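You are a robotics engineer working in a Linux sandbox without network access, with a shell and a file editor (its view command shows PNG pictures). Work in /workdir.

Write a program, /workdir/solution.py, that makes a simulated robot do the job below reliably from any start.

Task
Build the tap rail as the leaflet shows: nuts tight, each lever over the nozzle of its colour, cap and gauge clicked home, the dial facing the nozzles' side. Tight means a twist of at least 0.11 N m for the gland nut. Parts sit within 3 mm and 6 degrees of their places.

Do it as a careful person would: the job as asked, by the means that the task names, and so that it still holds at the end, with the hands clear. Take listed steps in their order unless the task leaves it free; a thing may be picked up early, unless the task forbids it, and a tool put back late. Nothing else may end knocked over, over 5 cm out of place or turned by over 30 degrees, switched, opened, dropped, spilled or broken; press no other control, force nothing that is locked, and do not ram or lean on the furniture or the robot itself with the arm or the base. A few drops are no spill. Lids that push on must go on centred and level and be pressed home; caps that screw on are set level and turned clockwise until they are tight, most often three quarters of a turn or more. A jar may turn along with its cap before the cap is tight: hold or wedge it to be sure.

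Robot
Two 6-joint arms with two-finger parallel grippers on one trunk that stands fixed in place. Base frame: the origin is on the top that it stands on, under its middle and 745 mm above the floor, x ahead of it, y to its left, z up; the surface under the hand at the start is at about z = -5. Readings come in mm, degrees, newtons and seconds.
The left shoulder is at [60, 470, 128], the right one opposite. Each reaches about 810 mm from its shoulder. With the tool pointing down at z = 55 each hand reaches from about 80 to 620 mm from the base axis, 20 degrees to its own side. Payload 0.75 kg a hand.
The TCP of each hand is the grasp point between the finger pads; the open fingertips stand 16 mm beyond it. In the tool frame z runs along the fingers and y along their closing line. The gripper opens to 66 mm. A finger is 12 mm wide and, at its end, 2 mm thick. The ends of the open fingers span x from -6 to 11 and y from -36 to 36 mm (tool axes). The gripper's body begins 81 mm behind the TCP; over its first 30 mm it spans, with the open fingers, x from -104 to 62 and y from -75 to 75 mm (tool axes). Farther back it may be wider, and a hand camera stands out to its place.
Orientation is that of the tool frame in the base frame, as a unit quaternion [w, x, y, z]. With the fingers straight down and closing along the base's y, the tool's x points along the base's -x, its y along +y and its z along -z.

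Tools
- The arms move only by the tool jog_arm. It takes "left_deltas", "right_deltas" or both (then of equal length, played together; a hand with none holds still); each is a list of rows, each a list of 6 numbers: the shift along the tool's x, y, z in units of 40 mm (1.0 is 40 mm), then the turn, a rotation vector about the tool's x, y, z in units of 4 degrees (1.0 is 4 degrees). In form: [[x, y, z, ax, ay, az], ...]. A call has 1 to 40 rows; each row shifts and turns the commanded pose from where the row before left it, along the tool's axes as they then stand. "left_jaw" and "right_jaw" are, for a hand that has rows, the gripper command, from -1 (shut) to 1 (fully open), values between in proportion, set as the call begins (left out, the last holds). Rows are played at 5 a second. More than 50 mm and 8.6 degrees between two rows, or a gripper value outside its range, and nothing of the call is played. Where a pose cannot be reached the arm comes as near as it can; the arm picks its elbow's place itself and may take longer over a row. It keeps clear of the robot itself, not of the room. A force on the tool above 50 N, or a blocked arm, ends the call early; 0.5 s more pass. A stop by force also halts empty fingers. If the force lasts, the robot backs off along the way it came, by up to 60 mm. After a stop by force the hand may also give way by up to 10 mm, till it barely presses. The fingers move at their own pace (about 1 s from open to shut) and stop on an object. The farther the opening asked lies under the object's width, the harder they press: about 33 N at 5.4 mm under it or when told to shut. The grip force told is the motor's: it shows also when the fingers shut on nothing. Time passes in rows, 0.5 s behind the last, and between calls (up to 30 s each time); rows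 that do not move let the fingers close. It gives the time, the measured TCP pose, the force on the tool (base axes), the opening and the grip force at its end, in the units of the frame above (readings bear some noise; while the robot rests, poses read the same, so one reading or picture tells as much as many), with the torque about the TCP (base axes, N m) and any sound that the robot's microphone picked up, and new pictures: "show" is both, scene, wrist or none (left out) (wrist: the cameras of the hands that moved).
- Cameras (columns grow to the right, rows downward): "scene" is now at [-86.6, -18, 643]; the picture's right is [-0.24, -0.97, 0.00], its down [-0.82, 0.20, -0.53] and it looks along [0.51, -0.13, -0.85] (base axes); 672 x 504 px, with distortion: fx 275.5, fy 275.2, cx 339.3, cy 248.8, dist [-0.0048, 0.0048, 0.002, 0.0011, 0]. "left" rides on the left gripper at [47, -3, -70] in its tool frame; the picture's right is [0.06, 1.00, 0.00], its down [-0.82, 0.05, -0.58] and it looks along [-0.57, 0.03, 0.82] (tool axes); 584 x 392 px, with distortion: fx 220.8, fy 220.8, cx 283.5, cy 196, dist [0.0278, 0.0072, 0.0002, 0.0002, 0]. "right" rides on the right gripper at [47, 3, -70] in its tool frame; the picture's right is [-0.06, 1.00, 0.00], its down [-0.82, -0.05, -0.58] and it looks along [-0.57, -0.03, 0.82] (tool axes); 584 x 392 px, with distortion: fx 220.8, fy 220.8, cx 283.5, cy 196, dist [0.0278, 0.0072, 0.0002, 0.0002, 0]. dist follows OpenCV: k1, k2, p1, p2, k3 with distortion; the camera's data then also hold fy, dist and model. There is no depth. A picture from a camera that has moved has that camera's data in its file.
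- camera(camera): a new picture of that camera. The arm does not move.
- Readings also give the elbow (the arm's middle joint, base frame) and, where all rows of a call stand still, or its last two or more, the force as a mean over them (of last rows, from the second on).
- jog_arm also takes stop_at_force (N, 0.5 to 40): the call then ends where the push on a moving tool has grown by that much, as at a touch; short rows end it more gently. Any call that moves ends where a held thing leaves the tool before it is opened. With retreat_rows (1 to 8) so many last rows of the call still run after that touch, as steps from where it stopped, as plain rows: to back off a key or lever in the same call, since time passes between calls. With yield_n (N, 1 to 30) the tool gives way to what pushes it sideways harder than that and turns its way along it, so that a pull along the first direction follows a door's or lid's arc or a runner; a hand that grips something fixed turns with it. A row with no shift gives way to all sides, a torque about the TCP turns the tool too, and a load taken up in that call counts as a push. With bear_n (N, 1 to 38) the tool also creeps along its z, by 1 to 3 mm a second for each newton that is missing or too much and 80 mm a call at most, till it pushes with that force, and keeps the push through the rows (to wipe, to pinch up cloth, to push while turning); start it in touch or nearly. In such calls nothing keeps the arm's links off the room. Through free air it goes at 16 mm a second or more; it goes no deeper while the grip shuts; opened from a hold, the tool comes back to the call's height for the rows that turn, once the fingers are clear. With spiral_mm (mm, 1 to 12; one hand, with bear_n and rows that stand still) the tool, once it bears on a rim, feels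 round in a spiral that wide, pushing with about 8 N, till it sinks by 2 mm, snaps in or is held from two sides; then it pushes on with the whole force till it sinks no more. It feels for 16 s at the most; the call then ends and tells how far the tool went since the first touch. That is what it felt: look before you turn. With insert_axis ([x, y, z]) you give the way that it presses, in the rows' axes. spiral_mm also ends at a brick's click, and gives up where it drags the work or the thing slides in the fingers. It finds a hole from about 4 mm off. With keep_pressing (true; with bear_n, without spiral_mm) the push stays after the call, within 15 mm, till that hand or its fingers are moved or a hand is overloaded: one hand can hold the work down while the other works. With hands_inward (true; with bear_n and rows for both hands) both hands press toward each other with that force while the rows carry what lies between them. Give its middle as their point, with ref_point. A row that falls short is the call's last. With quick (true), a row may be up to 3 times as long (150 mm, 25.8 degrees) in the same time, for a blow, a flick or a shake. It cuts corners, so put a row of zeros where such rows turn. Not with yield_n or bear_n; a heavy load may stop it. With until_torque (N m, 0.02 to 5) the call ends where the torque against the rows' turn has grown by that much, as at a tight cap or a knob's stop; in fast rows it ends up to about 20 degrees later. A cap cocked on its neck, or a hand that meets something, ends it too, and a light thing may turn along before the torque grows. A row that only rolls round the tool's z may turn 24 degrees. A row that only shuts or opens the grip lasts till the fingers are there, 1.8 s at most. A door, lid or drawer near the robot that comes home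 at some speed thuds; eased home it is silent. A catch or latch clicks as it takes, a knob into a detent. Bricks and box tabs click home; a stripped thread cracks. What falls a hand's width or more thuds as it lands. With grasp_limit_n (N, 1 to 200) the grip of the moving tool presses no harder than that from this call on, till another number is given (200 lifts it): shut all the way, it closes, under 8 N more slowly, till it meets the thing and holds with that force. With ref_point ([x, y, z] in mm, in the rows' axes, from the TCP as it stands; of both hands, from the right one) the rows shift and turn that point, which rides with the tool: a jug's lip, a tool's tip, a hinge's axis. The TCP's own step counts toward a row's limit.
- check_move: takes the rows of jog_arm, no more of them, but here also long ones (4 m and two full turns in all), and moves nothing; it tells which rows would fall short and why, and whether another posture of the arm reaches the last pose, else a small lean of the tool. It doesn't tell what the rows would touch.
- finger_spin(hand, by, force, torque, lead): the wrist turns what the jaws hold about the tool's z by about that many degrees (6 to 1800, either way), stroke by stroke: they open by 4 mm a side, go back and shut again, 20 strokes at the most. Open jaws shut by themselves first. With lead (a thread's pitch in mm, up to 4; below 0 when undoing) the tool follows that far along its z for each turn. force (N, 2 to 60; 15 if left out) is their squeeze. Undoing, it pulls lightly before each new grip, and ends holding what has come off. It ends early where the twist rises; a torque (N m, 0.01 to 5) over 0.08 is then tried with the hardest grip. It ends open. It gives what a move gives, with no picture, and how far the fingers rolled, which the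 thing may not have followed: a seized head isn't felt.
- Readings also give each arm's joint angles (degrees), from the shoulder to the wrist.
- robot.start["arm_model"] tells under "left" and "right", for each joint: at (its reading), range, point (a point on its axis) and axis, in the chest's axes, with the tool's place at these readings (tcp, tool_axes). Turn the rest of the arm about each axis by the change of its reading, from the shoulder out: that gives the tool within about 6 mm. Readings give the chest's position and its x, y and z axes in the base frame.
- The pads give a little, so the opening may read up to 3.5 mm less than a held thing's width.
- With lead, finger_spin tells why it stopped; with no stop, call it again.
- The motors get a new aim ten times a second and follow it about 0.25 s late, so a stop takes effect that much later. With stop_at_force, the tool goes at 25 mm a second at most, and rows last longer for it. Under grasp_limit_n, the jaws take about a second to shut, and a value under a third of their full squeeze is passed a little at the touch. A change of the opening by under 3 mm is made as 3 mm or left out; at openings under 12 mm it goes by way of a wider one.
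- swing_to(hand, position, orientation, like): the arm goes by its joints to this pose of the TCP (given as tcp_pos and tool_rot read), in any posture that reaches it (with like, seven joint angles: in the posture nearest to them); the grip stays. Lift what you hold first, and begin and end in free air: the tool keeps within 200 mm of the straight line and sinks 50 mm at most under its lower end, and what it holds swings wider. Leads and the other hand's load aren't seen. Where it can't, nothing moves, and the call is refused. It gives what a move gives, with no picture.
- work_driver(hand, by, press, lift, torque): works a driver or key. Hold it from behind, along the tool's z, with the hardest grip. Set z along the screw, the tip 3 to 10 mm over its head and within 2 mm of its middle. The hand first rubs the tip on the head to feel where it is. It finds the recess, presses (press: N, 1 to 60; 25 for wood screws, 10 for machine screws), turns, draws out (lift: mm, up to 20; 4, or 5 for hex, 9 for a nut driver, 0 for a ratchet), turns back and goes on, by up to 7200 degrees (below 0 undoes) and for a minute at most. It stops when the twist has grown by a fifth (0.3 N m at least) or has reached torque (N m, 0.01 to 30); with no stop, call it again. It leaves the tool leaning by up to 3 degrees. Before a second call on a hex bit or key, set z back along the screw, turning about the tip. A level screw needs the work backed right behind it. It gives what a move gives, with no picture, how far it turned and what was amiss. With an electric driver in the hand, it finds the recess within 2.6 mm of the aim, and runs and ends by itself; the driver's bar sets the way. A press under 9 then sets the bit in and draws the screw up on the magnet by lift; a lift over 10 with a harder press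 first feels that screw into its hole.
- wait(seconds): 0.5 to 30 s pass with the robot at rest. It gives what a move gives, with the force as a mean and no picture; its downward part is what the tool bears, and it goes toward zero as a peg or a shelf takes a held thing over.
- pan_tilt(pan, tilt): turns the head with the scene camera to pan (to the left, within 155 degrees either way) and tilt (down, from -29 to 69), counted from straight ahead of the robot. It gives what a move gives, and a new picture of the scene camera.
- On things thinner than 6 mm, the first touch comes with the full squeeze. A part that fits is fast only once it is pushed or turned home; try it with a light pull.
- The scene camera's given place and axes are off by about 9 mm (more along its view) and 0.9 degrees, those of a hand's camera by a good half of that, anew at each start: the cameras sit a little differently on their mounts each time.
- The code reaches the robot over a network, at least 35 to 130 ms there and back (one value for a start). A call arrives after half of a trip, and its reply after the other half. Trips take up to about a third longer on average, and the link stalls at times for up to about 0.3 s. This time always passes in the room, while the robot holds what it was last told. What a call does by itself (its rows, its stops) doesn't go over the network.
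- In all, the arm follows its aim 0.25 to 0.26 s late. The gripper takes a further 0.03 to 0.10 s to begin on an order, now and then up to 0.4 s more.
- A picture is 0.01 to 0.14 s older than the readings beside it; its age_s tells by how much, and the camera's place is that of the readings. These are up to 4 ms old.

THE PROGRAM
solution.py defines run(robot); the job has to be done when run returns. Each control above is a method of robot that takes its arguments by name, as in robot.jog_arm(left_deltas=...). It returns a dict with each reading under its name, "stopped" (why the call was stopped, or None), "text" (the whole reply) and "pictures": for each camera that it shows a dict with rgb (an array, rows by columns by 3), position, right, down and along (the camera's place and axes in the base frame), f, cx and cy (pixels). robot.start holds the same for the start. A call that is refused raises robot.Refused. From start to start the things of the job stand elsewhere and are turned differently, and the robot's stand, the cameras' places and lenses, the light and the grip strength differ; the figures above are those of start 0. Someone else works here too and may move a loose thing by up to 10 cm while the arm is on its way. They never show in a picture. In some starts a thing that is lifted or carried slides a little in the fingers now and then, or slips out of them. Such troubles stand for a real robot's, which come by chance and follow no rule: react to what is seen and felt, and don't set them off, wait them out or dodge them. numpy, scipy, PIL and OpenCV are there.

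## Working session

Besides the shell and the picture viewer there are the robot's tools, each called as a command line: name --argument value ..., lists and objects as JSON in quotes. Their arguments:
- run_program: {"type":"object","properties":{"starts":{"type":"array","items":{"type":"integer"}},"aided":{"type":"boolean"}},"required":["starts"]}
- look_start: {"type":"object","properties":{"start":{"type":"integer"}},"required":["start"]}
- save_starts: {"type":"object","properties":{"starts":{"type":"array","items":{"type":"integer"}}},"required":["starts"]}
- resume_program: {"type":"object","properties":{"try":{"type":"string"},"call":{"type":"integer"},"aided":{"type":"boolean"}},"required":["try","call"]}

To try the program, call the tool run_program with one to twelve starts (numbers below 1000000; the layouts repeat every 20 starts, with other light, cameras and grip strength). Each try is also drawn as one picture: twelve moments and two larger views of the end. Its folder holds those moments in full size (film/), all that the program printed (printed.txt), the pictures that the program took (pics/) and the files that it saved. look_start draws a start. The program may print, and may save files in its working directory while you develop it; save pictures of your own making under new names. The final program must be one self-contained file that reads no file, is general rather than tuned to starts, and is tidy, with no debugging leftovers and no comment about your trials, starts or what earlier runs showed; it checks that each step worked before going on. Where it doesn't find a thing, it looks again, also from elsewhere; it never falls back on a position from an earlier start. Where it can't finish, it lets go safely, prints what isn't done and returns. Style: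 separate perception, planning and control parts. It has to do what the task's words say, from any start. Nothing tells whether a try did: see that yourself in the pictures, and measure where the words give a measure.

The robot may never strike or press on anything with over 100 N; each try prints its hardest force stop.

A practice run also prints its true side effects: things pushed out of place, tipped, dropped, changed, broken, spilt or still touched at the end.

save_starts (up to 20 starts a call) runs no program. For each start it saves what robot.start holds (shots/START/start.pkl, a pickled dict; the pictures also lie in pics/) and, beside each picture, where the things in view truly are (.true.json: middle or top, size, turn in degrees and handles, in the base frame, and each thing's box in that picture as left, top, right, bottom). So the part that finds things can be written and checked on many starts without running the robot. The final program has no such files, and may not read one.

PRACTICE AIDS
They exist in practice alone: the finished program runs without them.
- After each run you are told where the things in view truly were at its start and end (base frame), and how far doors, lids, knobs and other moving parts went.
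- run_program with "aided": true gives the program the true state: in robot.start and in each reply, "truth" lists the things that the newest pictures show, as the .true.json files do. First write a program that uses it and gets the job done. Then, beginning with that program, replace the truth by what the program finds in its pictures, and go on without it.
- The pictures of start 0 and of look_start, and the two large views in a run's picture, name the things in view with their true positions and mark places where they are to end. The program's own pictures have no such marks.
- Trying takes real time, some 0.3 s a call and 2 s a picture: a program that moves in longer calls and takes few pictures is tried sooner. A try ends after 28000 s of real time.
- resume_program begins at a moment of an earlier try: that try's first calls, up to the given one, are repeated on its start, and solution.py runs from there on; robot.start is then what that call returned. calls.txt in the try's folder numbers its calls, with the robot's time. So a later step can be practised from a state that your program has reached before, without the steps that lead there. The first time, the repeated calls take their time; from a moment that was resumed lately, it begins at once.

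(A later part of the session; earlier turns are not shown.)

```bash
cd /workdir && wc -l src/*.py dev/dbg.py && cat src/00_head.py src/10_geometry.py src/20_shape.py src/25_models.py src/27_kinds.py
```

```text
    10 src/00_head.py
    82 src/10_geometry.py
   127 src/20_shape.py
   163 src/25_models.py
   111 src/27_kinds.py
   102 src/30_linkage.py
   260 src/40_view.py
   112 src/45_survey.py
   112 src/50_bench.py
   219 src/55_parts.py
    72 src/60_paths.py
   171 src/65_grips.py
   189 src/70_arm.py
   255 src/80_crew.py
   329 src/85_hands.py
   195 src/90_job.py
   118 dev/dbg.py
  2627 total
import collections
import contextlib
import copy
import itertools
import math

import cv2
import numpy as np
from scipy.spatial import cKDTree
from scipy.spatial.transform import Rotation
# ----------------------------------------------------------------------------
# Geometry. Lengths are in mm, angles in degrees, poses are 4 x 4 matrices.
# ----------------------------------------------------------------------------

X, Y, Z = np.eye(3)


def unit(v):
    v = np.asarray(v, float)
    return v / np.maximum(np.linalg.norm(v, axis=-1, keepdims=True), 1e-12)


def rotation(vector):
    """Rotation matrix of a rotation vector in degrees."""
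    return cv2.Rodrigues(np.radians(np.asarray(vector, float)))[0]


def rotation_vector(matrix):
    return Rotation.from_matrix(matrix[:3, :3]).as_rotvec(degrees=True)


def pose(position=(0, 0, 0), matrix=None):
    result = np.eye(4)
    result[:3, 3] = position
    if matrix is not None:
        result[:3, :3] = matrix
    return result


def shift(x, y, z):
    return pose((x, y, z))


def turn(axis, angle):
    return pose(matrix=rotation(np.asarray(axis, float) * angle))


def inverse(p):
    return np.linalg.inv(p)


def apply(p, points):
    return np.asarray(points, float) @ p[:3, :3].T + p[:3, 3]


def nudge(p, step):
    """The pose shifted by step[:3] and turned about its own origin by step[3:]."""
    return pose(p[:3, 3] + step[:3], rotation(step[3:]) @ p[:3, :3])


def difference(p, reference):
    """The step that nudges reference onto p."""
    return np.r_[p[:3, 3] - reference[:3, 3], rotation_vector(p[:3, :3] @ reference[:3, :3].T)]


def angle_between(a, b):
    return math.degrees(math.acos(float(np.clip(unit(a) @ unit(b), -1, 1))))


def alignment(a, b):
    """The smallest rotation that takes direction a to direction b."""
    axis = np.cross(a, b)
    if np.linalg.norm(axis) < 1e-9:
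        axis = np.cross(a, X if abs(unit(a)[0]) < 0.9 else Y)
    return rotation(unit(axis) * angle_between(a, b))


def heading(direction):
    return math.degrees(math.atan2(direction[1], direction[0]))


def wrap(angle, period=360.0):
    return (angle + period / 2) % period - period / 2


def distance(a, b):
    return float(np.linalg.norm(np.asarray(a, float) - np.asarray(b, float)))


def level(p, z=0.0):
    """The upright pose at height z with the same place and heading."""
    return pose((*p[:2, 3], z), rotation(Z * heading(p[:3, 0])))


class Shape:
    """A rigid thing made of frusta and boxes, with the edges that a camera sees of it.

    An edge is a row of points, each with its step along the edge and a polarity:
    1 where the left of the edge, seen from outside, is the darker side, 0 where
    that isn't known.
    """

    def __init__(self):
        self.points, self.steps = np.zeros((0, 3)), np.zeros((0, 3))
        self.polarity = np.zeros(0)
        self.cone_frames, self.cones = np.zeros((0, 4, 4)), np.zeros((0, 5))
        self.box_frames, self.boxes = np.zeros((0, 4, 4)), np.zeros((0, 3))

    def edge(self, points, steps, polarity=0):
        self.points = np.vstack([self.points, points])
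        self.steps = np.vstack([self.steps, steps])
        self.polarity = np.r_[self.polarity, np.broadcast_to(polarity, len(points))]

    def line(self, a, b, count, polarity=0):
        a, step = np.array(a, float), np.subtract(b, a) / count
        self.edge(a + np.outer(np.arange(count) + 0.5, step), np.tile(step, (count, 1)), polarity)

    def loop(self, corners, counts, polarity=0):
        for a, b, count in zip(corners, np.roll(corners, -1, axis=0), itertools.cycle(counts)):
            if count:
                self.line(a, b, count, polarity)

    def rectangle(self, low, high, z, counts, polarity=0):
        (x0, y0), (x1, y1) = low, high
        self.loop([(x0, y0, z), (x1, y0, z), (x1, y1, z), (x0, y1, z)], counts, polarity)

    def ring(self, radius, z, count, polarity=0, frame=np.eye(4)):
        t = (np.arange(count) + 0.5) * 2 * np.pi / count
        points = np.c_[radius * np.cos(t), radius * np.sin(t), np.full(count, z)]
        steps = np.c_[-np.sin(t), np.cos(t), 0 * t] * 2 * np.pi * radius / count
        self.edge(apply(frame, points), steps @ frame[:3, :3].T, polarity)

    def cone(self, r0, z0, r1, z1, count=0, frame=np.eye(4)):
        """A frustum about the frame's z, with count points on each side of its silhouette."""
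        self.cone_frames = np.vstack([self.cone_frames, [frame]])
        self.cones = np.vstack([self.cones, [r0, z0, r1, z1, count]])

    def box(self, low, high, frame=np.eye(4)):
        middle = frame @ pose(np.add(low, high) / 2)
        self.box_frames = np.vstack([self.box_frames, [middle]])
        self.boxes = np.vstack([self.boxes, np.subtract(high, low) / 2])

    def add(self, other, frame=np.eye(4), edges=True):
        if edges:
            self.edge(apply(frame, other.points), other.steps @ frame[:3, :3].T, other.polarity)
        self.cone_frames = np.vstack([self.cone_frames, frame @ other.cone_frames])
        self.cones = np.vstack([self.cones, other.cones * [1, 1, 1, 1, edges]])
        self.box_frames = np.vstack([self.box_frames, frame @ other.box_frames])
        self.boxes = np.vstack([self.boxes, other.boxes])
        return self

    def near(self, point, reach):
        """The solids and edges that come within reach of a point."""
        close, result = np.linalg.norm(self.points - point, axis=1) < reach, Shape()
        result.edge(self.points[close], self.steps[close], self.polarity[close])
        close = self._distances(point)[:, 0] < reach
        boxes, cones = close[:len(self.boxes)], close[len(self.boxes):]
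        result.box_frames, result.boxes = self.box_frames[boxes], self.boxes[boxes]
        result.cone_frames, result.cones = self.cone_frames[cones], self.cones[cones]
        return result

    def outline(self, eye):
        """Points, steps and polarities of all edges and silhouettes, hidden or not."""
        points, steps = [self.points], [self.steps]
        for frame, (r0, z0, r1, z1, count) in zip(self.cone_frames, self.cones):
            if not count:
                continue
            e = (eye - frame[:3, 3]) @ frame[:3, :3]
            at_eye = r0 + (r1 - r0) * (e[2] - z0) / (z1 - z0)
            spread = math.acos(max(-1, min(1, at_eye / max(math.hypot(e[0], e[1]), 1e-6))))
            for angle in math.atan2(e[1], e[0]) + np.array([spread, -spread]):
                out = np.array([math.cos(angle), math.sin(angle), 0])
                step = ((r1 - r0) * out + (z1 - z0) * Z) / count
                row = r0 * out + z0 * Z + np.outer(np.arange(count) + 0.5, step)
                points.append(apply(frame, row))
                steps.append(np.tile(frame[:3, :3] @ step, (int(count), 1)))
        points = np.vstack(points)
        polarity = np.r_[self.polarity, np.zeros(len(points) - len(self.polarity))]
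        return points, np.vstack(steps), polarity

    @staticmethod
    def _local(frames, points):
        """The points' x, y and z in each of the frames."""
        axes = frames[:, :3, :3].transpose(2, 0, 1)
        return axes @ np.reshape(points, (-1, 3)).T - (axes * frames[:, :3, 3]).sum(2, keepdims=True)

    def hides(self, points, eye, skin=0.25):
        """Which points the solids, less their skin, hide from the eye."""
        p = self._local(self.box_frames, np.vstack([points, eye]))
        p, d = p[..., :-1], p[..., -1:] - p[..., :-1] + 1e-9
        half = self.boxes.T[..., None] - skin
        a, b = (-half - p) / d, (half - p) / d
        hidden = (np.minimum(a, b).max(0, initial=0) < np.maximum(a, b).min(0, initial=1)).any(0)

        p = self._local(self.cone_frames, np.vstack([points, eye]))
        p, d = p[..., :-1], p[..., -1:] - p[..., :-1] + 1e-9
        r0, z0, r1, z1 = self.cones.T[:4, :, None]
        a, b = (z0 + skin - p[2]) / d[2], (z1 - skin - p[2]) / d[2]
        enter, leave = np.maximum(np.minimum(a, b), 0), np.minimum(np.maximum(a, b), 1)
        slope = (r1 - r0) / (z1 - z0)
        radius, growth = r0 - skin + slope * (p[2] - z0), slope * d[2]
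        a = d[0] ** 2 + d[1] ** 2 - growth ** 2 + 1e-9
        b = p[0] * d[0] + p[1] * d[1] - radius * growth
        c = p[0] ** 2 + p[1] ** 2 - radius ** 2
        t = np.array([enter, np.minimum(np.maximum(-b / a, enter), leave), leave])
        return hidden | (((a * t + 2 * b) * t + c < 0).any(0) & (enter < leave) & (z1 - z0 > 2 * skin)).any(0)

    def _distances(self, points):
        q = np.abs(self._local(self.box_frames, points)) - self.boxes.T[..., None]
        boxes = np.sqrt((np.maximum(q, 0) ** 2).sum(0)) + np.minimum(q.max(0), 0)
        x, y, z = self._local(self.cone_frames, points)
        r0, z0, r1, z1 = self.cones.T[:4, :, None]
        radius = r0 + (r1 - r0) * ((z - z0) / (z1 - z0)).clip(0, 1)
        q = np.array([np.maximum(z0 - z, z - z1), np.sqrt(x * x + y * y) - radius])
        return np.vstack([boxes, np.sqrt((np.maximum(q, 0) ** 2).sum(0)) + np.minimum(q.max(0), 0)])

    def clearance(self, points):
        """Distance of each point from the nearest solid, below zero inside it."""
        return self._distances(points).min(0, initial=1e3)


# ----------------------------------------------------------------------------
# The things of the job. The rail's frame has x from the spigot to the socket,
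# the nozzles toward -y, and its origin under the middle of the plate.
# ----------------------------------------------------------------------------

BOSSES = (-66.0, 0.0, 66.0)
SPIGOT, SOCKET = -120.0, 120.0
BAR_TOP, BOSS_TOP, SPIGOT_TOP, SOCKET_TOP = 28.1, 54.0, 45.0, 44.6
BOARD_TOP = 10.0
THREAD_PITCH, NUT_DOWN, TIGHT = 1.0, 46.0, 0.27

# The holder rings on each parts board: x, y, outer and inner radius, and top.
HOLDERS = {"left": [(x, 70.6, 17.6, 10.3, 26.0) for x in (-65.4, 0, 65.4)], "right": [(0, 60.5, 14.1, 7.0, 25.0)]}


def rail_shape():
    s = Shape()
    s.box((-145.3, -38.3, 0), (145.3, 38.3, 7.2))
    s.rectangle((-145.3, -38.3), (145.3, 38.3), 7.2, [24, 8])
    s.box((-137.3, -14.9, 7.2), (137.3, 14.9, BAR_TOP))
    s.rectangle((-137.3, -14.9), (137.3, 14.9), BAR_TOP, [48, 8])
    for x in BOSSES:
        boss, nozzle = shift(x, 0, 0), shift(x, 0, 19.5) @ turn(X, 90)
        s.cone(15, BAR_TOP, 15, 46.2, 3, boss)
        s.cone(12.6, 46.2, 12.6, BOSS_TOP, 2, boss)
        s.ring(15, BAR_TOP, 20, 0, boss)
        s.ring(15, 46.2, 16, 0, boss)
        s.ring(12.6, BOSS_TOP, 20, 0, boss)
        s.ring(10.75, BOSS_TOP, 28, 1, boss)
        s.cone(8.1, 14.9, 8.1, 21, 1, nozzle)
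        s.ring(8.1, 21, 10, 0, nozzle)
        s.cone(4.5, 21, 4.5, 39.2, 5, nozzle)
    s.cone(4.5, 14.9, 4.5, 39.2, 5, shift(-100, 0, 19.5) @ turn(X, -90))
    spigot, socket = shift(SPIGOT, 0, 0), shift(SOCKET, 0, 0)
    s.cone(10, BAR_TOP, 10, 33, 1, spigot)
    s.cone(6, 33, 6, SPIGOT_TOP, 3, spigot)
    s.ring(10, 33, 20, 0, spigot)
    s.ring(3.2, SPIGOT_TOP, 12, 1, spigot)
    s.cone(11, BAR_TOP, 11, SOCKET_TOP, 4, socket)
    s.ring(11, BAR_TOP, 20, 0, socket)
    s.ring(11, SOCKET_TOP, 20, 0, socket)
    s.ring(6.9, SOCKET_TOP, 18, 1, socket)
    return s


def board_shape(holders):
    """A parts board with its wooden border and its holder rings."""
    s = Shape()
    s.box((-100, -110, 0), (100, 110, BOARD_TOP))
    s.rectangle((-99.7, -109.7), (99.7, 109.7), BOARD_TOP, [24])
    s.rectangle((-93.6, -103.6), (93.6, 103.6), BOARD_TOP, [24], 1)
    for x, y, outer, inner, top in holders:
        s.cone(outer, BOARD_TOP, outer, top, 0, shift(x, y, 0))
        s.ring(outer, top, 24, 0, shift(x, y, 0))
        s.ring(inner, top, 16, 1, shift(x, y, 0))
    return s


def leaflet_shape():
    """The leaflet: a sheet that leans back from its front edge, and the stand behind it."""
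    s, lean = Shape(), turn(X, -27)
    s.box((-210, 0, 0), (210, 85, 297), lean)
    s.box((-210, 90, 0), (210, 193, 170))
    s.loop(apply(lean, [(-210, 0, 0), (210, 0, 0), (210, 0, 297), (-210, 0, 297)]), [30, 20], -1)
    return s


def robot_shape():
    """What stands of the robot on the table: the head's pole and the arms' feet."""
    s = Shape()
    s.cone(62, -10, 62, 25)
    s.cone(40, 25, 40, 650)
    for y in (-470, 470):
        s.box((-140, y - 110, -10), (176, y + 110, 4))
        s.cone(104, 0, 104, 22, 0, shift(60, y, 0))
        s.cone(76, 22, 76, 165, 0, shift(60, y, 0))
    return s


def keep_out_shape():
    """The room around its pole and its feet into which the robot lets no hand go."""
    s = robot_shape()
    s.cone(50, 25, 50, 650)
    for y in (-470, 470):
        s.box((-140, y - 110, 0), (170, y + 110, 88))
    return s


def room_shape():
    """The table under the middle of the work place, and the bounds that the arms stay within."""
    s = Shape()
    s.box((-1000, -1000, -100), (1000, 1000, 0))
    s.box((345, -1000, 0), (1000, 1000, 1000))
    for y in (-1000, 710):
        s.box((-1000, y, 0), (1000, y + 290, 1000))
    return s


def plug_shape():
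    """A plug. Its stem ends in a flat key whose long side runs along y, like the plug's bore."""
    s = Shape()
    s.cone(8.5, 0, 10, 24, 8)
    s.cone(5.95, 24, 5.95, 45, 7)
    for radius, z, count in (8.5, 0, 18), (10, 24, 24), (5.95, 24, 10), (5.95, 45, 14):
        s.ring(radius, z, count)
    s.box((-3.2, -4.4, 45), (3.2, 4.4, 55))
    s.rectangle((-3.2, -4.4), (3.2, 4.4), 55, [7, 9])
    for x, y in itertools.product((-3.2, 3.2), (-4.4, 4.4)):
        s.line((x, y, 45), (x, y, 55), 4)
    return s


def nut_shape():
    s = Shape()
    s.cone(18, 0, 18, 12.2, 4)
    s.cone(18, 12.2, 16.65, 14)
    for radius, z, count in (17.9, 0, 32), (18, 12.2, 32), (16.65, 14, 32), (6.55, 14, 20):
        s.ring(radius, z, count)
    s.ring(14, 0, 28, 1, turn(X, 180))
    return s


def cap_shape():
    s = Shape()
    s.cone(11.1, 0, 11.1, 15.6, 6)
    s.cone(11.1, 15.6, 9.7, 18.8)
    s.cone(9.7, 18.8, 3, 20)
    for radius, z, count in (11.1, 0, 24), (11.1, 15.6, 24), (9.7, 18.8, 20):
        s.ring(radius, z, count)
    s.ring(6.6, 0, 18, 1, turn(X, 180))
    return s


def lever_shape():
    """A lever, with its hole about z and its handle toward -y."""
    s = Shape()
    s.box((-9.95, -10, 0), (9.95, 9.8, 14))
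    s.box((-6.2, -45.8, 0), (6.2, -10, 14))
    side = [(9.95, 9.8), (9.95, -8.8), (5.85, -15), (6.8, -45.8)]
    plan = side + [(-x, y) for x, y in side[::-1]]
    for z in (0.25, 13.75):
        s.loop([(x, y, z) for x, y in plan], [7, 3, 10, 5, 10, 3, 7, 7])
    hole = [(-3.85, -5.15, 0), (3.85, -5.15, 0), (3.85, 5.15, 0), (-3.85, 5.15, 0)]
    for frame in shift(0, 0, 14), turn(Y, 180):
        s.loop(apply(frame, hole), [4, 5], 1)
    return s


def gauge_shape():
    """The gauge, with z from the tip of its stem upward and its dial toward -y."""
    s, body = Shape(), shift(0, 0, 51.5) @ turn(X, -90)
    s.cone(24, -6.3, 24, 10.4, 6, body)
    s.cone(25, -11.2, 25, -6.3, 2, body)
    for radius, z, count in (22.8, -11.2, 36), (25, -11.2, 44), (25, -6.3, 44), (24, 10.4, 44):
        s.ring(radius, z, count, 0, body)
    s.cone(6.05, 0, 6.05, 15.9, 6)
    s.cone(9.1, 15.9, 9.1, 24, 4)
    s.cone(5, 24, 5, 28)
    for radius, z, count in (6.05, 0, 12), (9.1, 15.9, 16), (9.1, 24, 16):
        s.ring(radius, z, count)
    return s


# Where a part can be pinched: a closing line of None is any line across its axis. The depths say
# how far the fingertips may reach beyond the point, the best first. A rough hold only serves to
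# carry the part to another place on the table.
Hold = collections.namedtuple("Hold", "point closing width depths rough", defaults=[False])


class Kind:
    """A sort of part.

    hue is that of its colour (None for grey). rests are the turns in which it lies on a level
    floor, the most useful first, and leans those in which it may lean on something. In its twin
    poses it is the same as before; after one of its mix_ups, each a pivot and a turn, it only
    looks much the same.
    """

    def __init__(self, name, shape, hue, rests, leans, twins, mix_ups, holds):
        self.name, self.shape, self.hue, self.twins, self.holds = name, shape, hue, twins, holds
        self.rests, self.leans = ([pose(matrix=rotation(v)) for v in turns] for turns in (rests, leans))
        self.round = holds[0].closing is None
        self.middle = (shape.points.min(0) + shape.points.max(0)) / 2
        self.radius = np.linalg.norm(shape.points - self.middle, axis=1).max()
        self.mix_ups = mix_ups + [(self.middle, 25 * axis) for axis in (X, -X, Y, -Y)]
        lattice = self.middle + np.array(list(itertools.product(range(-39, 40, 3), repeat=3)))
        core = lattice[shape.clearance(lattice) < -2]
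        self.core = core[::1 + 2 * (len(core) // 400)]

    def standing(self, attitude, spot):
        """The pose with that attitude whose bulk is over spot and whose lowest point is level with it."""
        turned = pose(matrix=attitude[:3, :3])
        foot = np.r_[apply(turned, self.core).mean(0)[:2], apply(turned, self.shape.points)[:, 2].min()]
        return pose(spot - foot) @ turned

    def settled(self, place):
        """The pose tipped about its middle into the nearest of the rests."""
        up = place[2, :3]
        spins = [turn(Z, 90 - heading(up))] if self.round else self.twins
        nearest = max(((rest @ spin)[2, :3] for rest in self.rests for spin in spins), key=up.dot)
        return place @ pose(self.middle, alignment(nearest, up)) @ pose(-self.middle)


def yaws(step):
    return [turn(Z, angle) for angle in range(0, 360, step)]


def lever_kind(colour, hue):
    return Kind(f"{colour} lever", LEVER, hue,
                rests=[(0, 0, 0), (4, 90, 4)], leans=[(18, 0, 0), (-18, 0, 0), (0, 35, 0), (0, -35, 0)],
                twins=[np.eye(4), shift(0, 0, 14) @ turn(Y, 180)],
                mix_ups=[((0, -18, 7), v) for v in (180 * Z, 90 * Y, 50 * Y, -50 * Y)],
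                holds=[Hold((0, 0, 7), X, 19.9, (5.5, 3.5, 2)), Hold((0, -29, 7), X, 12.6, (5.5, 3), True),
                       Hold((0, -14, 7), Z, 14, (6, 3), True), Hold((0, -18, 7), Y, 55.6, (4, 2), True)])


RAIL, LEVER = rail_shape(), lever_shape()
OVERTURNS = [180 * X, 90 * X, -90 * X, 90 * Y, -90 * Y]
PLUG = Kind("taper plug", plug_shape(), 63,
            rests=[(0, 0, 0), (86.5, 0, 0)], leans=[(62, 0, 0), (105, 0, 0)], twins=yaws(180),
            mix_ups=[((0, 0, 24), v) for v in (180 * X, 30 * Z, 60 * Z, 90 * Z, 120 * Z, 150 * Z)],
            holds=[Hold((0, 0, 36), None, 12, (9, 7, 5, 3.5)), Hold((0, 0, 18), None, 20, (7, 4), True),
                   Hold((0, 0, 27.5), Z, 55, (4, 2), True)])
NUT = Kind("gland nut", nut_shape(), None,
           rests=[(0, 0, 0), (90, 0, 0), (180, 0, 0)], leans=[(27, 0, 0), (55, 0, 0)], twins=yaws(15),
           mix_ups=[((0, 0, 7), 180 * X)], holds=[Hold((0, 0, 7), None, 36, (5.5, 3.5, 2))])
CAP = Kind("blanking cap", cap_shape(), 37,
           rests=[(0, 0, 0), (90, 0, 0), (180, 0, 0)], leans=[(35, 0, 0)], twins=yaws(15),
           mix_ups=[((0, 0, 10), v) for v in OVERTURNS], holds=[Hold((0, 0, 9), None, 22.2, (6, 4, 2.5))])
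GAUGE = Kind("pressure gauge", gauge_shape(), 66,
             rests=[(90, 0, 0), (-90, 0, 0)], leans=[(72, 0, 0), (108, 0, 0), (88, 16, -16), (88, -16, 16)],
             twins=[np.eye(4)], mix_ups=[((0, 0, 51.5), v) for v in [180 * Z, *np.outer(range(10, 360, 20), Y)]],
             holds=[Hold((0, 0, 51.5), X, 48.5, (7, 5, 3)), Hold((0, 0, 60), Y, 22, (9,))])
LEVERS = [lever_kind("red", 7), lever_kind("yellow", 80), lever_kind("blue", -125)]
KIT = collections.Counter([PLUG, NUT] * len(BOSSES) + LEVERS + [CAP, GAUGE])


class Part:
    """A part and its pose. While it is held it has a hold, and a grasp: its pose in the tool's frame."""

    def __init__(self, kind, place):
        self.kind, self.shape, self.pose = kind, kind.shape, place
        self.grasp, self.hold, self.seat = None, None, None
        self.fast, self.adjustments, self.sunk = False, 0, 0.0

    @property
    def middle(self):
        return apply(self.pose, self.kind.core).mean(0)


class Seat:
    """A place on a landmark that takes a part from above.

    A part that is more than its play off the middle is stopped at the height rim; else it sinks to home.
    """

    def __init__(self, kind, base, x, y, rim, home, play):
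        self.kind, self.base, self.x, self.y, self.rim, self.home, self.play = kind, base, x, y, rim, home, play
        self.droop = shift(0, 0.7, 0.7) @ turn(X, 5.3) if kind in LEVERS else np.eye(4)

    def pose(self, yaw=0.0):
        return self.base.pose @ shift(self.x, self.y, self.home) @ turn(Z, yaw)

    def holds(self, part):
        """Whether a part is down in the seat, and upright."""
        error = self.error(part)
        return error[2] < 3.5 and np.linalg.norm(error[3:5]) < 9

    def error(self, part):
        """The shift and turn by which a part, or the nearest of its twins, is off the seat."""
        errors = [difference(inverse(self.pose()) @ part.pose @ twin, np.eye(4)) for twin in self.kind.twins]
        return min(errors, key=lambda error: np.linalg.norm(error[3:]))
```

```bash
cd /workdir && cat src/60_paths.py src/65_grips.py
```

```text
# ----------------------------------------------------------------------------
# Planning: free ways for an arm, places to look from, and grasps.
# ----------------------------------------------------------------------------

def straight_path(linkage, joints, tool):
    start = linkage.tool(joints)
    step = difference(tool, start)
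    count = math.ceil(max(np.linalg.norm(step[:3]) / 8, np.linalg.norm(step[3:]) / 4, 1))
    return [linkage.joints(nudge(start, step * (k + 1) / count)) for k in range(count)]


def polar(linkage, joints):
    """A posture as waist angle, the wrist's reach and height, and the hand's three angles."""
    wrist = linkage.frames(joints)[4][:3, 3] - linkage.shoulder
    return np.array([joints[0], math.hypot(*wrist[:2]), wrist[2], joints[3], joints[[1, 2, 4]].sum(), joints[5]])


def from_polar(linkage, values):
    waist, reach, height, forearm, pitch, roll = values
    reach = min(reach, math.sqrt(594 ** 2 - height ** 2))
    wrist = linkage.shoulder + rotation(Z * waist) @ (reach, 0, height)
    _, shoulder, elbow = linkage.joints(pose(wrist - Z * linkage.HAND, DOWN))[:3]
    return np.array([waist, shoulder, elbow, forearm, np.clip(pitch - shoulder - elbow, 14, 120), roll])


class Space:
    """The room that is left for one arm, with its fingers at some opening and what they hold."""

    def __init__(self, linkage, obstacles, opening, load=np.zeros((0, 3))):
        self.linkage, self.obstacles = linkage, obstacles
        self.balls = np.vstack([hand_balls(opening), np.c_[load, np.zeros(len(load))]])

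    def gaps(self, joints):
        frames = self.linkage.frames(joints)
        hand = apply(frames[-1] @ shift(0, 0, self.linkage.HAND), self.balls[:, :3])
        forearm = apply(frames[3], np.outer([130, 190, 250], Z))
        elbow = apply(frames[1], (0, 0, 300))
        return self.obstacles.clearance(np.vstack([hand, forearm, elbow])) - np.r_[self.balls[:, 3], 35, 35, 40, 25]

    def gap(self, joints):
        return float(self.gaps(joints).min())

    def route(self, start, end, margin=18.0):
        """The lowest way from one posture to another that keeps clear, or the one that comes nearest to it."""
        a, b = polar(self.linkage, start), polar(self.linkage, end)
        first, last = min(self.gap(start), margin) - 1, min(self.gap(end), margin) - 1
        best, best_lack = None, np.inf
        for rise, inward in (0, 0), (25, 0), (55, 0), (90, 0), (90, 110), (140, 60), (140, 200), (200, 200):
            over = [np.r_[p[0], max(p[1] - inward, min(p[1], 260)), min(max(a[2], b[2]) + rise, 430), p[3:]]
                    for p in (a, b)]
            path, corners = [], [a] + (over if rise else []) + [b]
            for p, q in zip(corners, corners[1:]):
                count = math.ceil(np.abs((q - p) / [2.5, 18, 12, 7, 5, 12]).max() + 1e-6)
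                path += [from_polar(self.linkage, p + (q - p) * (k + 1) / count) for k in range(count)]
            path[-1] = end
            index = np.arange(len(path))
            wanted = np.minimum(np.minimum(first + 4 * (index + 1), last + 4 * index[::-1]), margin)
            lack = max(want - self.gap(joints) for want, joints in zip(wanted, path))
            if lack <= 0:
                return path
            if lack < best_lack:
                best, best_lack = path, lack
        return best if best_lack < margin / 2 else None


def viewpoint(mount, target, yaw, away, lean=(0, 0), dip=14.0):
    """The tool pose whose camera, away mm from target, sees it dip degrees off the tool's axis."""
    matrix = rotation(np.r_[lean, 0]) @ rotation(Z * yaw) @ DOWN
    sight = matrix @ (-math.sin(math.radians(dip)), 0, math.cos(math.radians(dip)))
    return pose(target - away * sight - matrix @ mount[:3, 3], matrix)


STANDOFF, LIFT, HOVER = 70.0, 60.0, 16.0

# A grip has the tool's poses in the part's frame at the depths that are possible, the best first.
Grip = collections.namedtuple("Grip", "hold tools")
Move = collections.namedtuple("Move", "side hold tool opening target seat cost")


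def pinch(point, closing, approach, depth):
    """The tool's pose whose fingertips reach by depth beyond a point."""
    axes = np.c_[np.cross(closing, approach), closing, approach]
    return pose(point + axes @ (-PAD_X, 0, depth - FINGERTIP), axes)


def grips_from_above(shape, holds, up):
    """The grips in which the fingers meet the part only at the hold; up is in the part's frame."""
    result = []
    for hold in holds:
        balls = hand_balls(hold.width + 1)
        closings, spins = [X], [turn(Z, heading(up) + angle) for angle in range(0, 360, 15)]
        if hold.closing is not None:
            closings, spins = [hold.closing, -hold.closing], [np.eye(4)]
        for closing, angle in itertools.product(closings, range(0, 360, 5)):
            approach = rotation(closing * angle) @ np.roll(closing, 1)
            tools = [pinch(hold.point, closing, approach, depth) for depth in hold.depths]
            tools = [tool for tool in tools if (shape.clearance(apply(tool, balls[:, :3])) - balls[:, 3]).min() > -1]
            result += [Grip(hold, spin @ np.array(tools)) for spin in spins
                       if tools and up @ spin[:3, :3] @ approach < -0.5 and abs(up @ spin[:3, :3] @ closing) < 0.65]
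    return result


class Planner:
    """Chooses the arm and the grip that take a part to a pose, by way of other places if need be."""

    def __init__(self, kind, bench, obstacles):
        self.kind, self.bench, self.obstacles = kind, bench, obstacles
        self.linkages = {side: Linkage(side) for side in obstacles}
        self.spaces, self.squeezes = {}, {}

    def strain(self, side, tools, rise):
        """The cost of each pose, endless where the arm can't reach it, or back off or rise from it."""
        linkage = self.linkages[side]
        poses = tools, tools @ shift(0, 0, -STANDOFF), shift(0, 0, rise) @ tools
        margin = np.min([linkage.margin(linkage.joints(each)) for each in poses], axis=0)
        tilt = np.degrees(np.arccos(np.clip(-tools[..., 2, 2], -1, 1)))
        cost = ((10 - margin).clip(0) / 6) ** 2 + (tilt / 25) ** 2 + (4 * tools[..., 2, 1]) ** 2
        for failed in self.bench.failed_grips:
            cost += 3 * (np.abs(tools - failed) < [0.4, 0.4, 0.4, 30]).all((-2, -1))
        return np.where(margin > 0.5, cost, np.inf)

    def squeeze(self, side, tool, opening):
        """The cost of the hand's nearness to other things on its way in to a pose, endless if it touches."""
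        key = side, opening, np.rint(tool * [40, 40, 40, 2]).astype(int).tobytes()
        if key not in self.squeezes:
            if key[:2] not in self.spaces:
                self.spaces[key[:2]] = Space(self.linkages[side], self.obstacles[side], opening)
            space, cost = self.spaces[key[:2]], 0.0
            for back in 0, 8, 22, 45, STANDOFF:
                gaps = space.gaps(space.linkage.joints(tool @ shift(0, 0, -back)))
                cost += np.inf if gaps.min() < 0.7 else ((4 - gaps).clip(0) ** 2).sum() / 80
                if cost == np.inf:
                    break
            self.squeezes[key] = cost
        return self.squeezes[key]

    def entry(self, side, tool, hold):
        """The cost and the opening with which the fingers best come down around a hold."""
        for extra, penalty in (16, 0), (8, 1.5):
            opening = min(hold.width + extra, FULL_OPENING)
            cost = self.squeeze(side, tool, opening) + penalty
            if cost < np.inf:
                break
        return cost, opening

    def move(self, place, targets, holds, seat=None, extras=0.0, most_roll=360.0):
        """The best move from place to any of the targets, each of which has its extra cost, or None."""
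        grips = grips_from_above(self.kind.shape, holds, place[2, :3])
        if not grips or not len(targets):
            return None
        tools, costs = np.array([grip.tools[0] for grip in grips]), []
        starts, ends = place @ tools, np.array(targets)[:, None] @ tools
        rise = LIFT if seat is None else seat.rim + HOVER - seat.home
        for side, linkage in self.linkages.items():
            roll = np.abs(linkage.joints(ends)[..., 5] - linkage.joints(starts)[:, 5])
            costs.append(self.strain(side, starts, LIFT) + 1.5 * self.strain(side, ends, rise)
                         + np.where(roll < most_roll, roll / 600, np.inf)
                         + [2.0 * (grip.hold is not holds[0]) for grip in grips] + np.reshape(extras, (-1, 1)))
        costs, moves = np.array(costs), []
        for index in zip(*np.unravel_index(np.argsort(costs, axis=None)[:20000], costs.shape)):
            if len(moves) == 60 or costs[index] >= min((move.cost for move in moves), default=np.inf):
                break
            side, target, grip = list(self.linkages)[index[0]], targets[index[1]], grips[index[2]]
            for rank, tool in enumerate(grip.tools):
                cost, opening = self.entry(side, place @ tool, grip.hold)
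                if cost < np.inf:
                    cost += self.squeeze(side, shift(0, 0, 1) @ target @ tool, grip.hold.width + 10)
                if cost < np.inf:
                    moves.append(Move(side, grip.hold, tool, opening, target, seat, costs[index] + cost + 1.2 * rank))
                    break
        return min(moves, key=lambda move: move.cost, default=None)

    def manages(self, side, part, target, rise):
        """Whether the arm can lower the part, as it holds it, onto a pose from so far above."""
        linkage, tool = self.linkages[side], target @ inverse(part.grasp)
        joints = linkage.joints(np.array([shift(0, 0, 4) @ tool, shift(0, 0, rise) @ tool]))
        gap = Space(linkage, self.obstacles[side], part.hold.width + 5).gap(joints[0])
        return linkage.margin(joints).min() > -2.5 and gap > -1

    def best_target(self, side, part, targets, rise, extras=0.0):
        """The target that the arm best reaches with the part as it holds it, or None."""
        costs = self.strain(side, np.reshape(targets, (-1, 4, 4)) @ inverse(part.grasp), rise) + extras
        return next((targets[k] for k in np.argsort(costs)
                     if costs[k] < np.inf and self.manages(side, part, targets[k], rise)), None)

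    def free_spots(self, near):
        """Some level spots with room around them: those that both arms reach best, and those nearest to a point."""
        floor = apply(self.bench.frame, grid(240, 440, 20))
        spots = np.vstack([floor, floor + BOARD_TOP * Z])
        obstacles = next(iter(self.obstacles.values()))
        for offset in grid(42, 42, 14):
            if np.linalg.norm(offset) < self.kind.radius + 8:
                spots = spots[obstacles.clearance(spots + offset - 2 * Z) < 0]
            spots = spots[obstacles.clearance(spots + offset + 7 * Z) > 6.5]
        spots = spots[obstacles.clearance(spots + 170 * Z) > 85]
        reach = np.max([np.linalg.norm(spots - linkage.shoulder, axis=1) for linkage in self.linkages.values()], axis=0)
        chosen = []
        for order, count in (reach, 7), (np.linalg.norm(spots - near, axis=1), 10):
            for spot in spots[np.argsort(order)]:
                if len(chosen) < count and all(distance(spot, other) > 55 for other in chosen):
                    chosen.append(spot)
        return chosen

    def stages(self, near):
        """Groups of poses in which the part can be left for a while, each with its seat if it needs one."""
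        if self.kind is GAUGE:
            x, y, _, _, top = HOLDERS["right"][0]
            holder = Seat(GAUGE, self.bench.boards["right"], x, y, top, BOARD_TOP, 1.0)
            yield [holder.pose(yaw) for yaw in range(0, 360, 10)], holder
        spots = self.free_spots(near)
        for rest in self.kind.rests:
            yield [self.kind.standing(yaw @ rest @ twin, spot) for spot in spots for yaw in yaws(30)
                   for twin in self.kind.twins[:1 if self.kind.round else 2]], None

    def first_move(self, place, targets, seat, extras):
        """The first of the moves that bring the part into its seat, or None."""
        best = self._chain(place, (targets, seat, extras), 0)
        for stops, limit in (1, 14), (2, np.inf):
            if best is None or best.cost > limit:
                moves = best, self._chain(place, (targets, seat, extras), stops)
                best = min(filter(None, moves), key=lambda move: move.cost, default=None)
        return best

    def _chain(self, place, goal, stops):
        """The first move of a way with so many stops, with the cost of the whole way."""
        targets, seat, extras = goal
        if not stops:
            return self.move(place, targets, [hold for hold in self.kind.holds if not hold.rough], seat, extras)
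        shoulder = min((linkage.shoulder for linkage in self.linkages.values()),
                       key=lambda point: distance(point, targets[0][:3, 3]))
        for stages, holder in self.stages(place[:3, 3]):
            for _ in range(3):
                far = [(max(distance(stage[:2, 3], shoulder[:2]) - 500, 0) / 50) ** 2 for stage in stages]
                move = self.move(place, stages, self.kind.holds, holder, far)
                if move is None:
                    break
                onward = self._chain(move.target, goal, stops - 1)
                if onward is not None:
                    return move._replace(cost=0.5 * move.cost + onward.cost + 3)
                stages = [stage for stage in stages if np.abs(difference(stage, move.target)).max() > 50]
        return None
```

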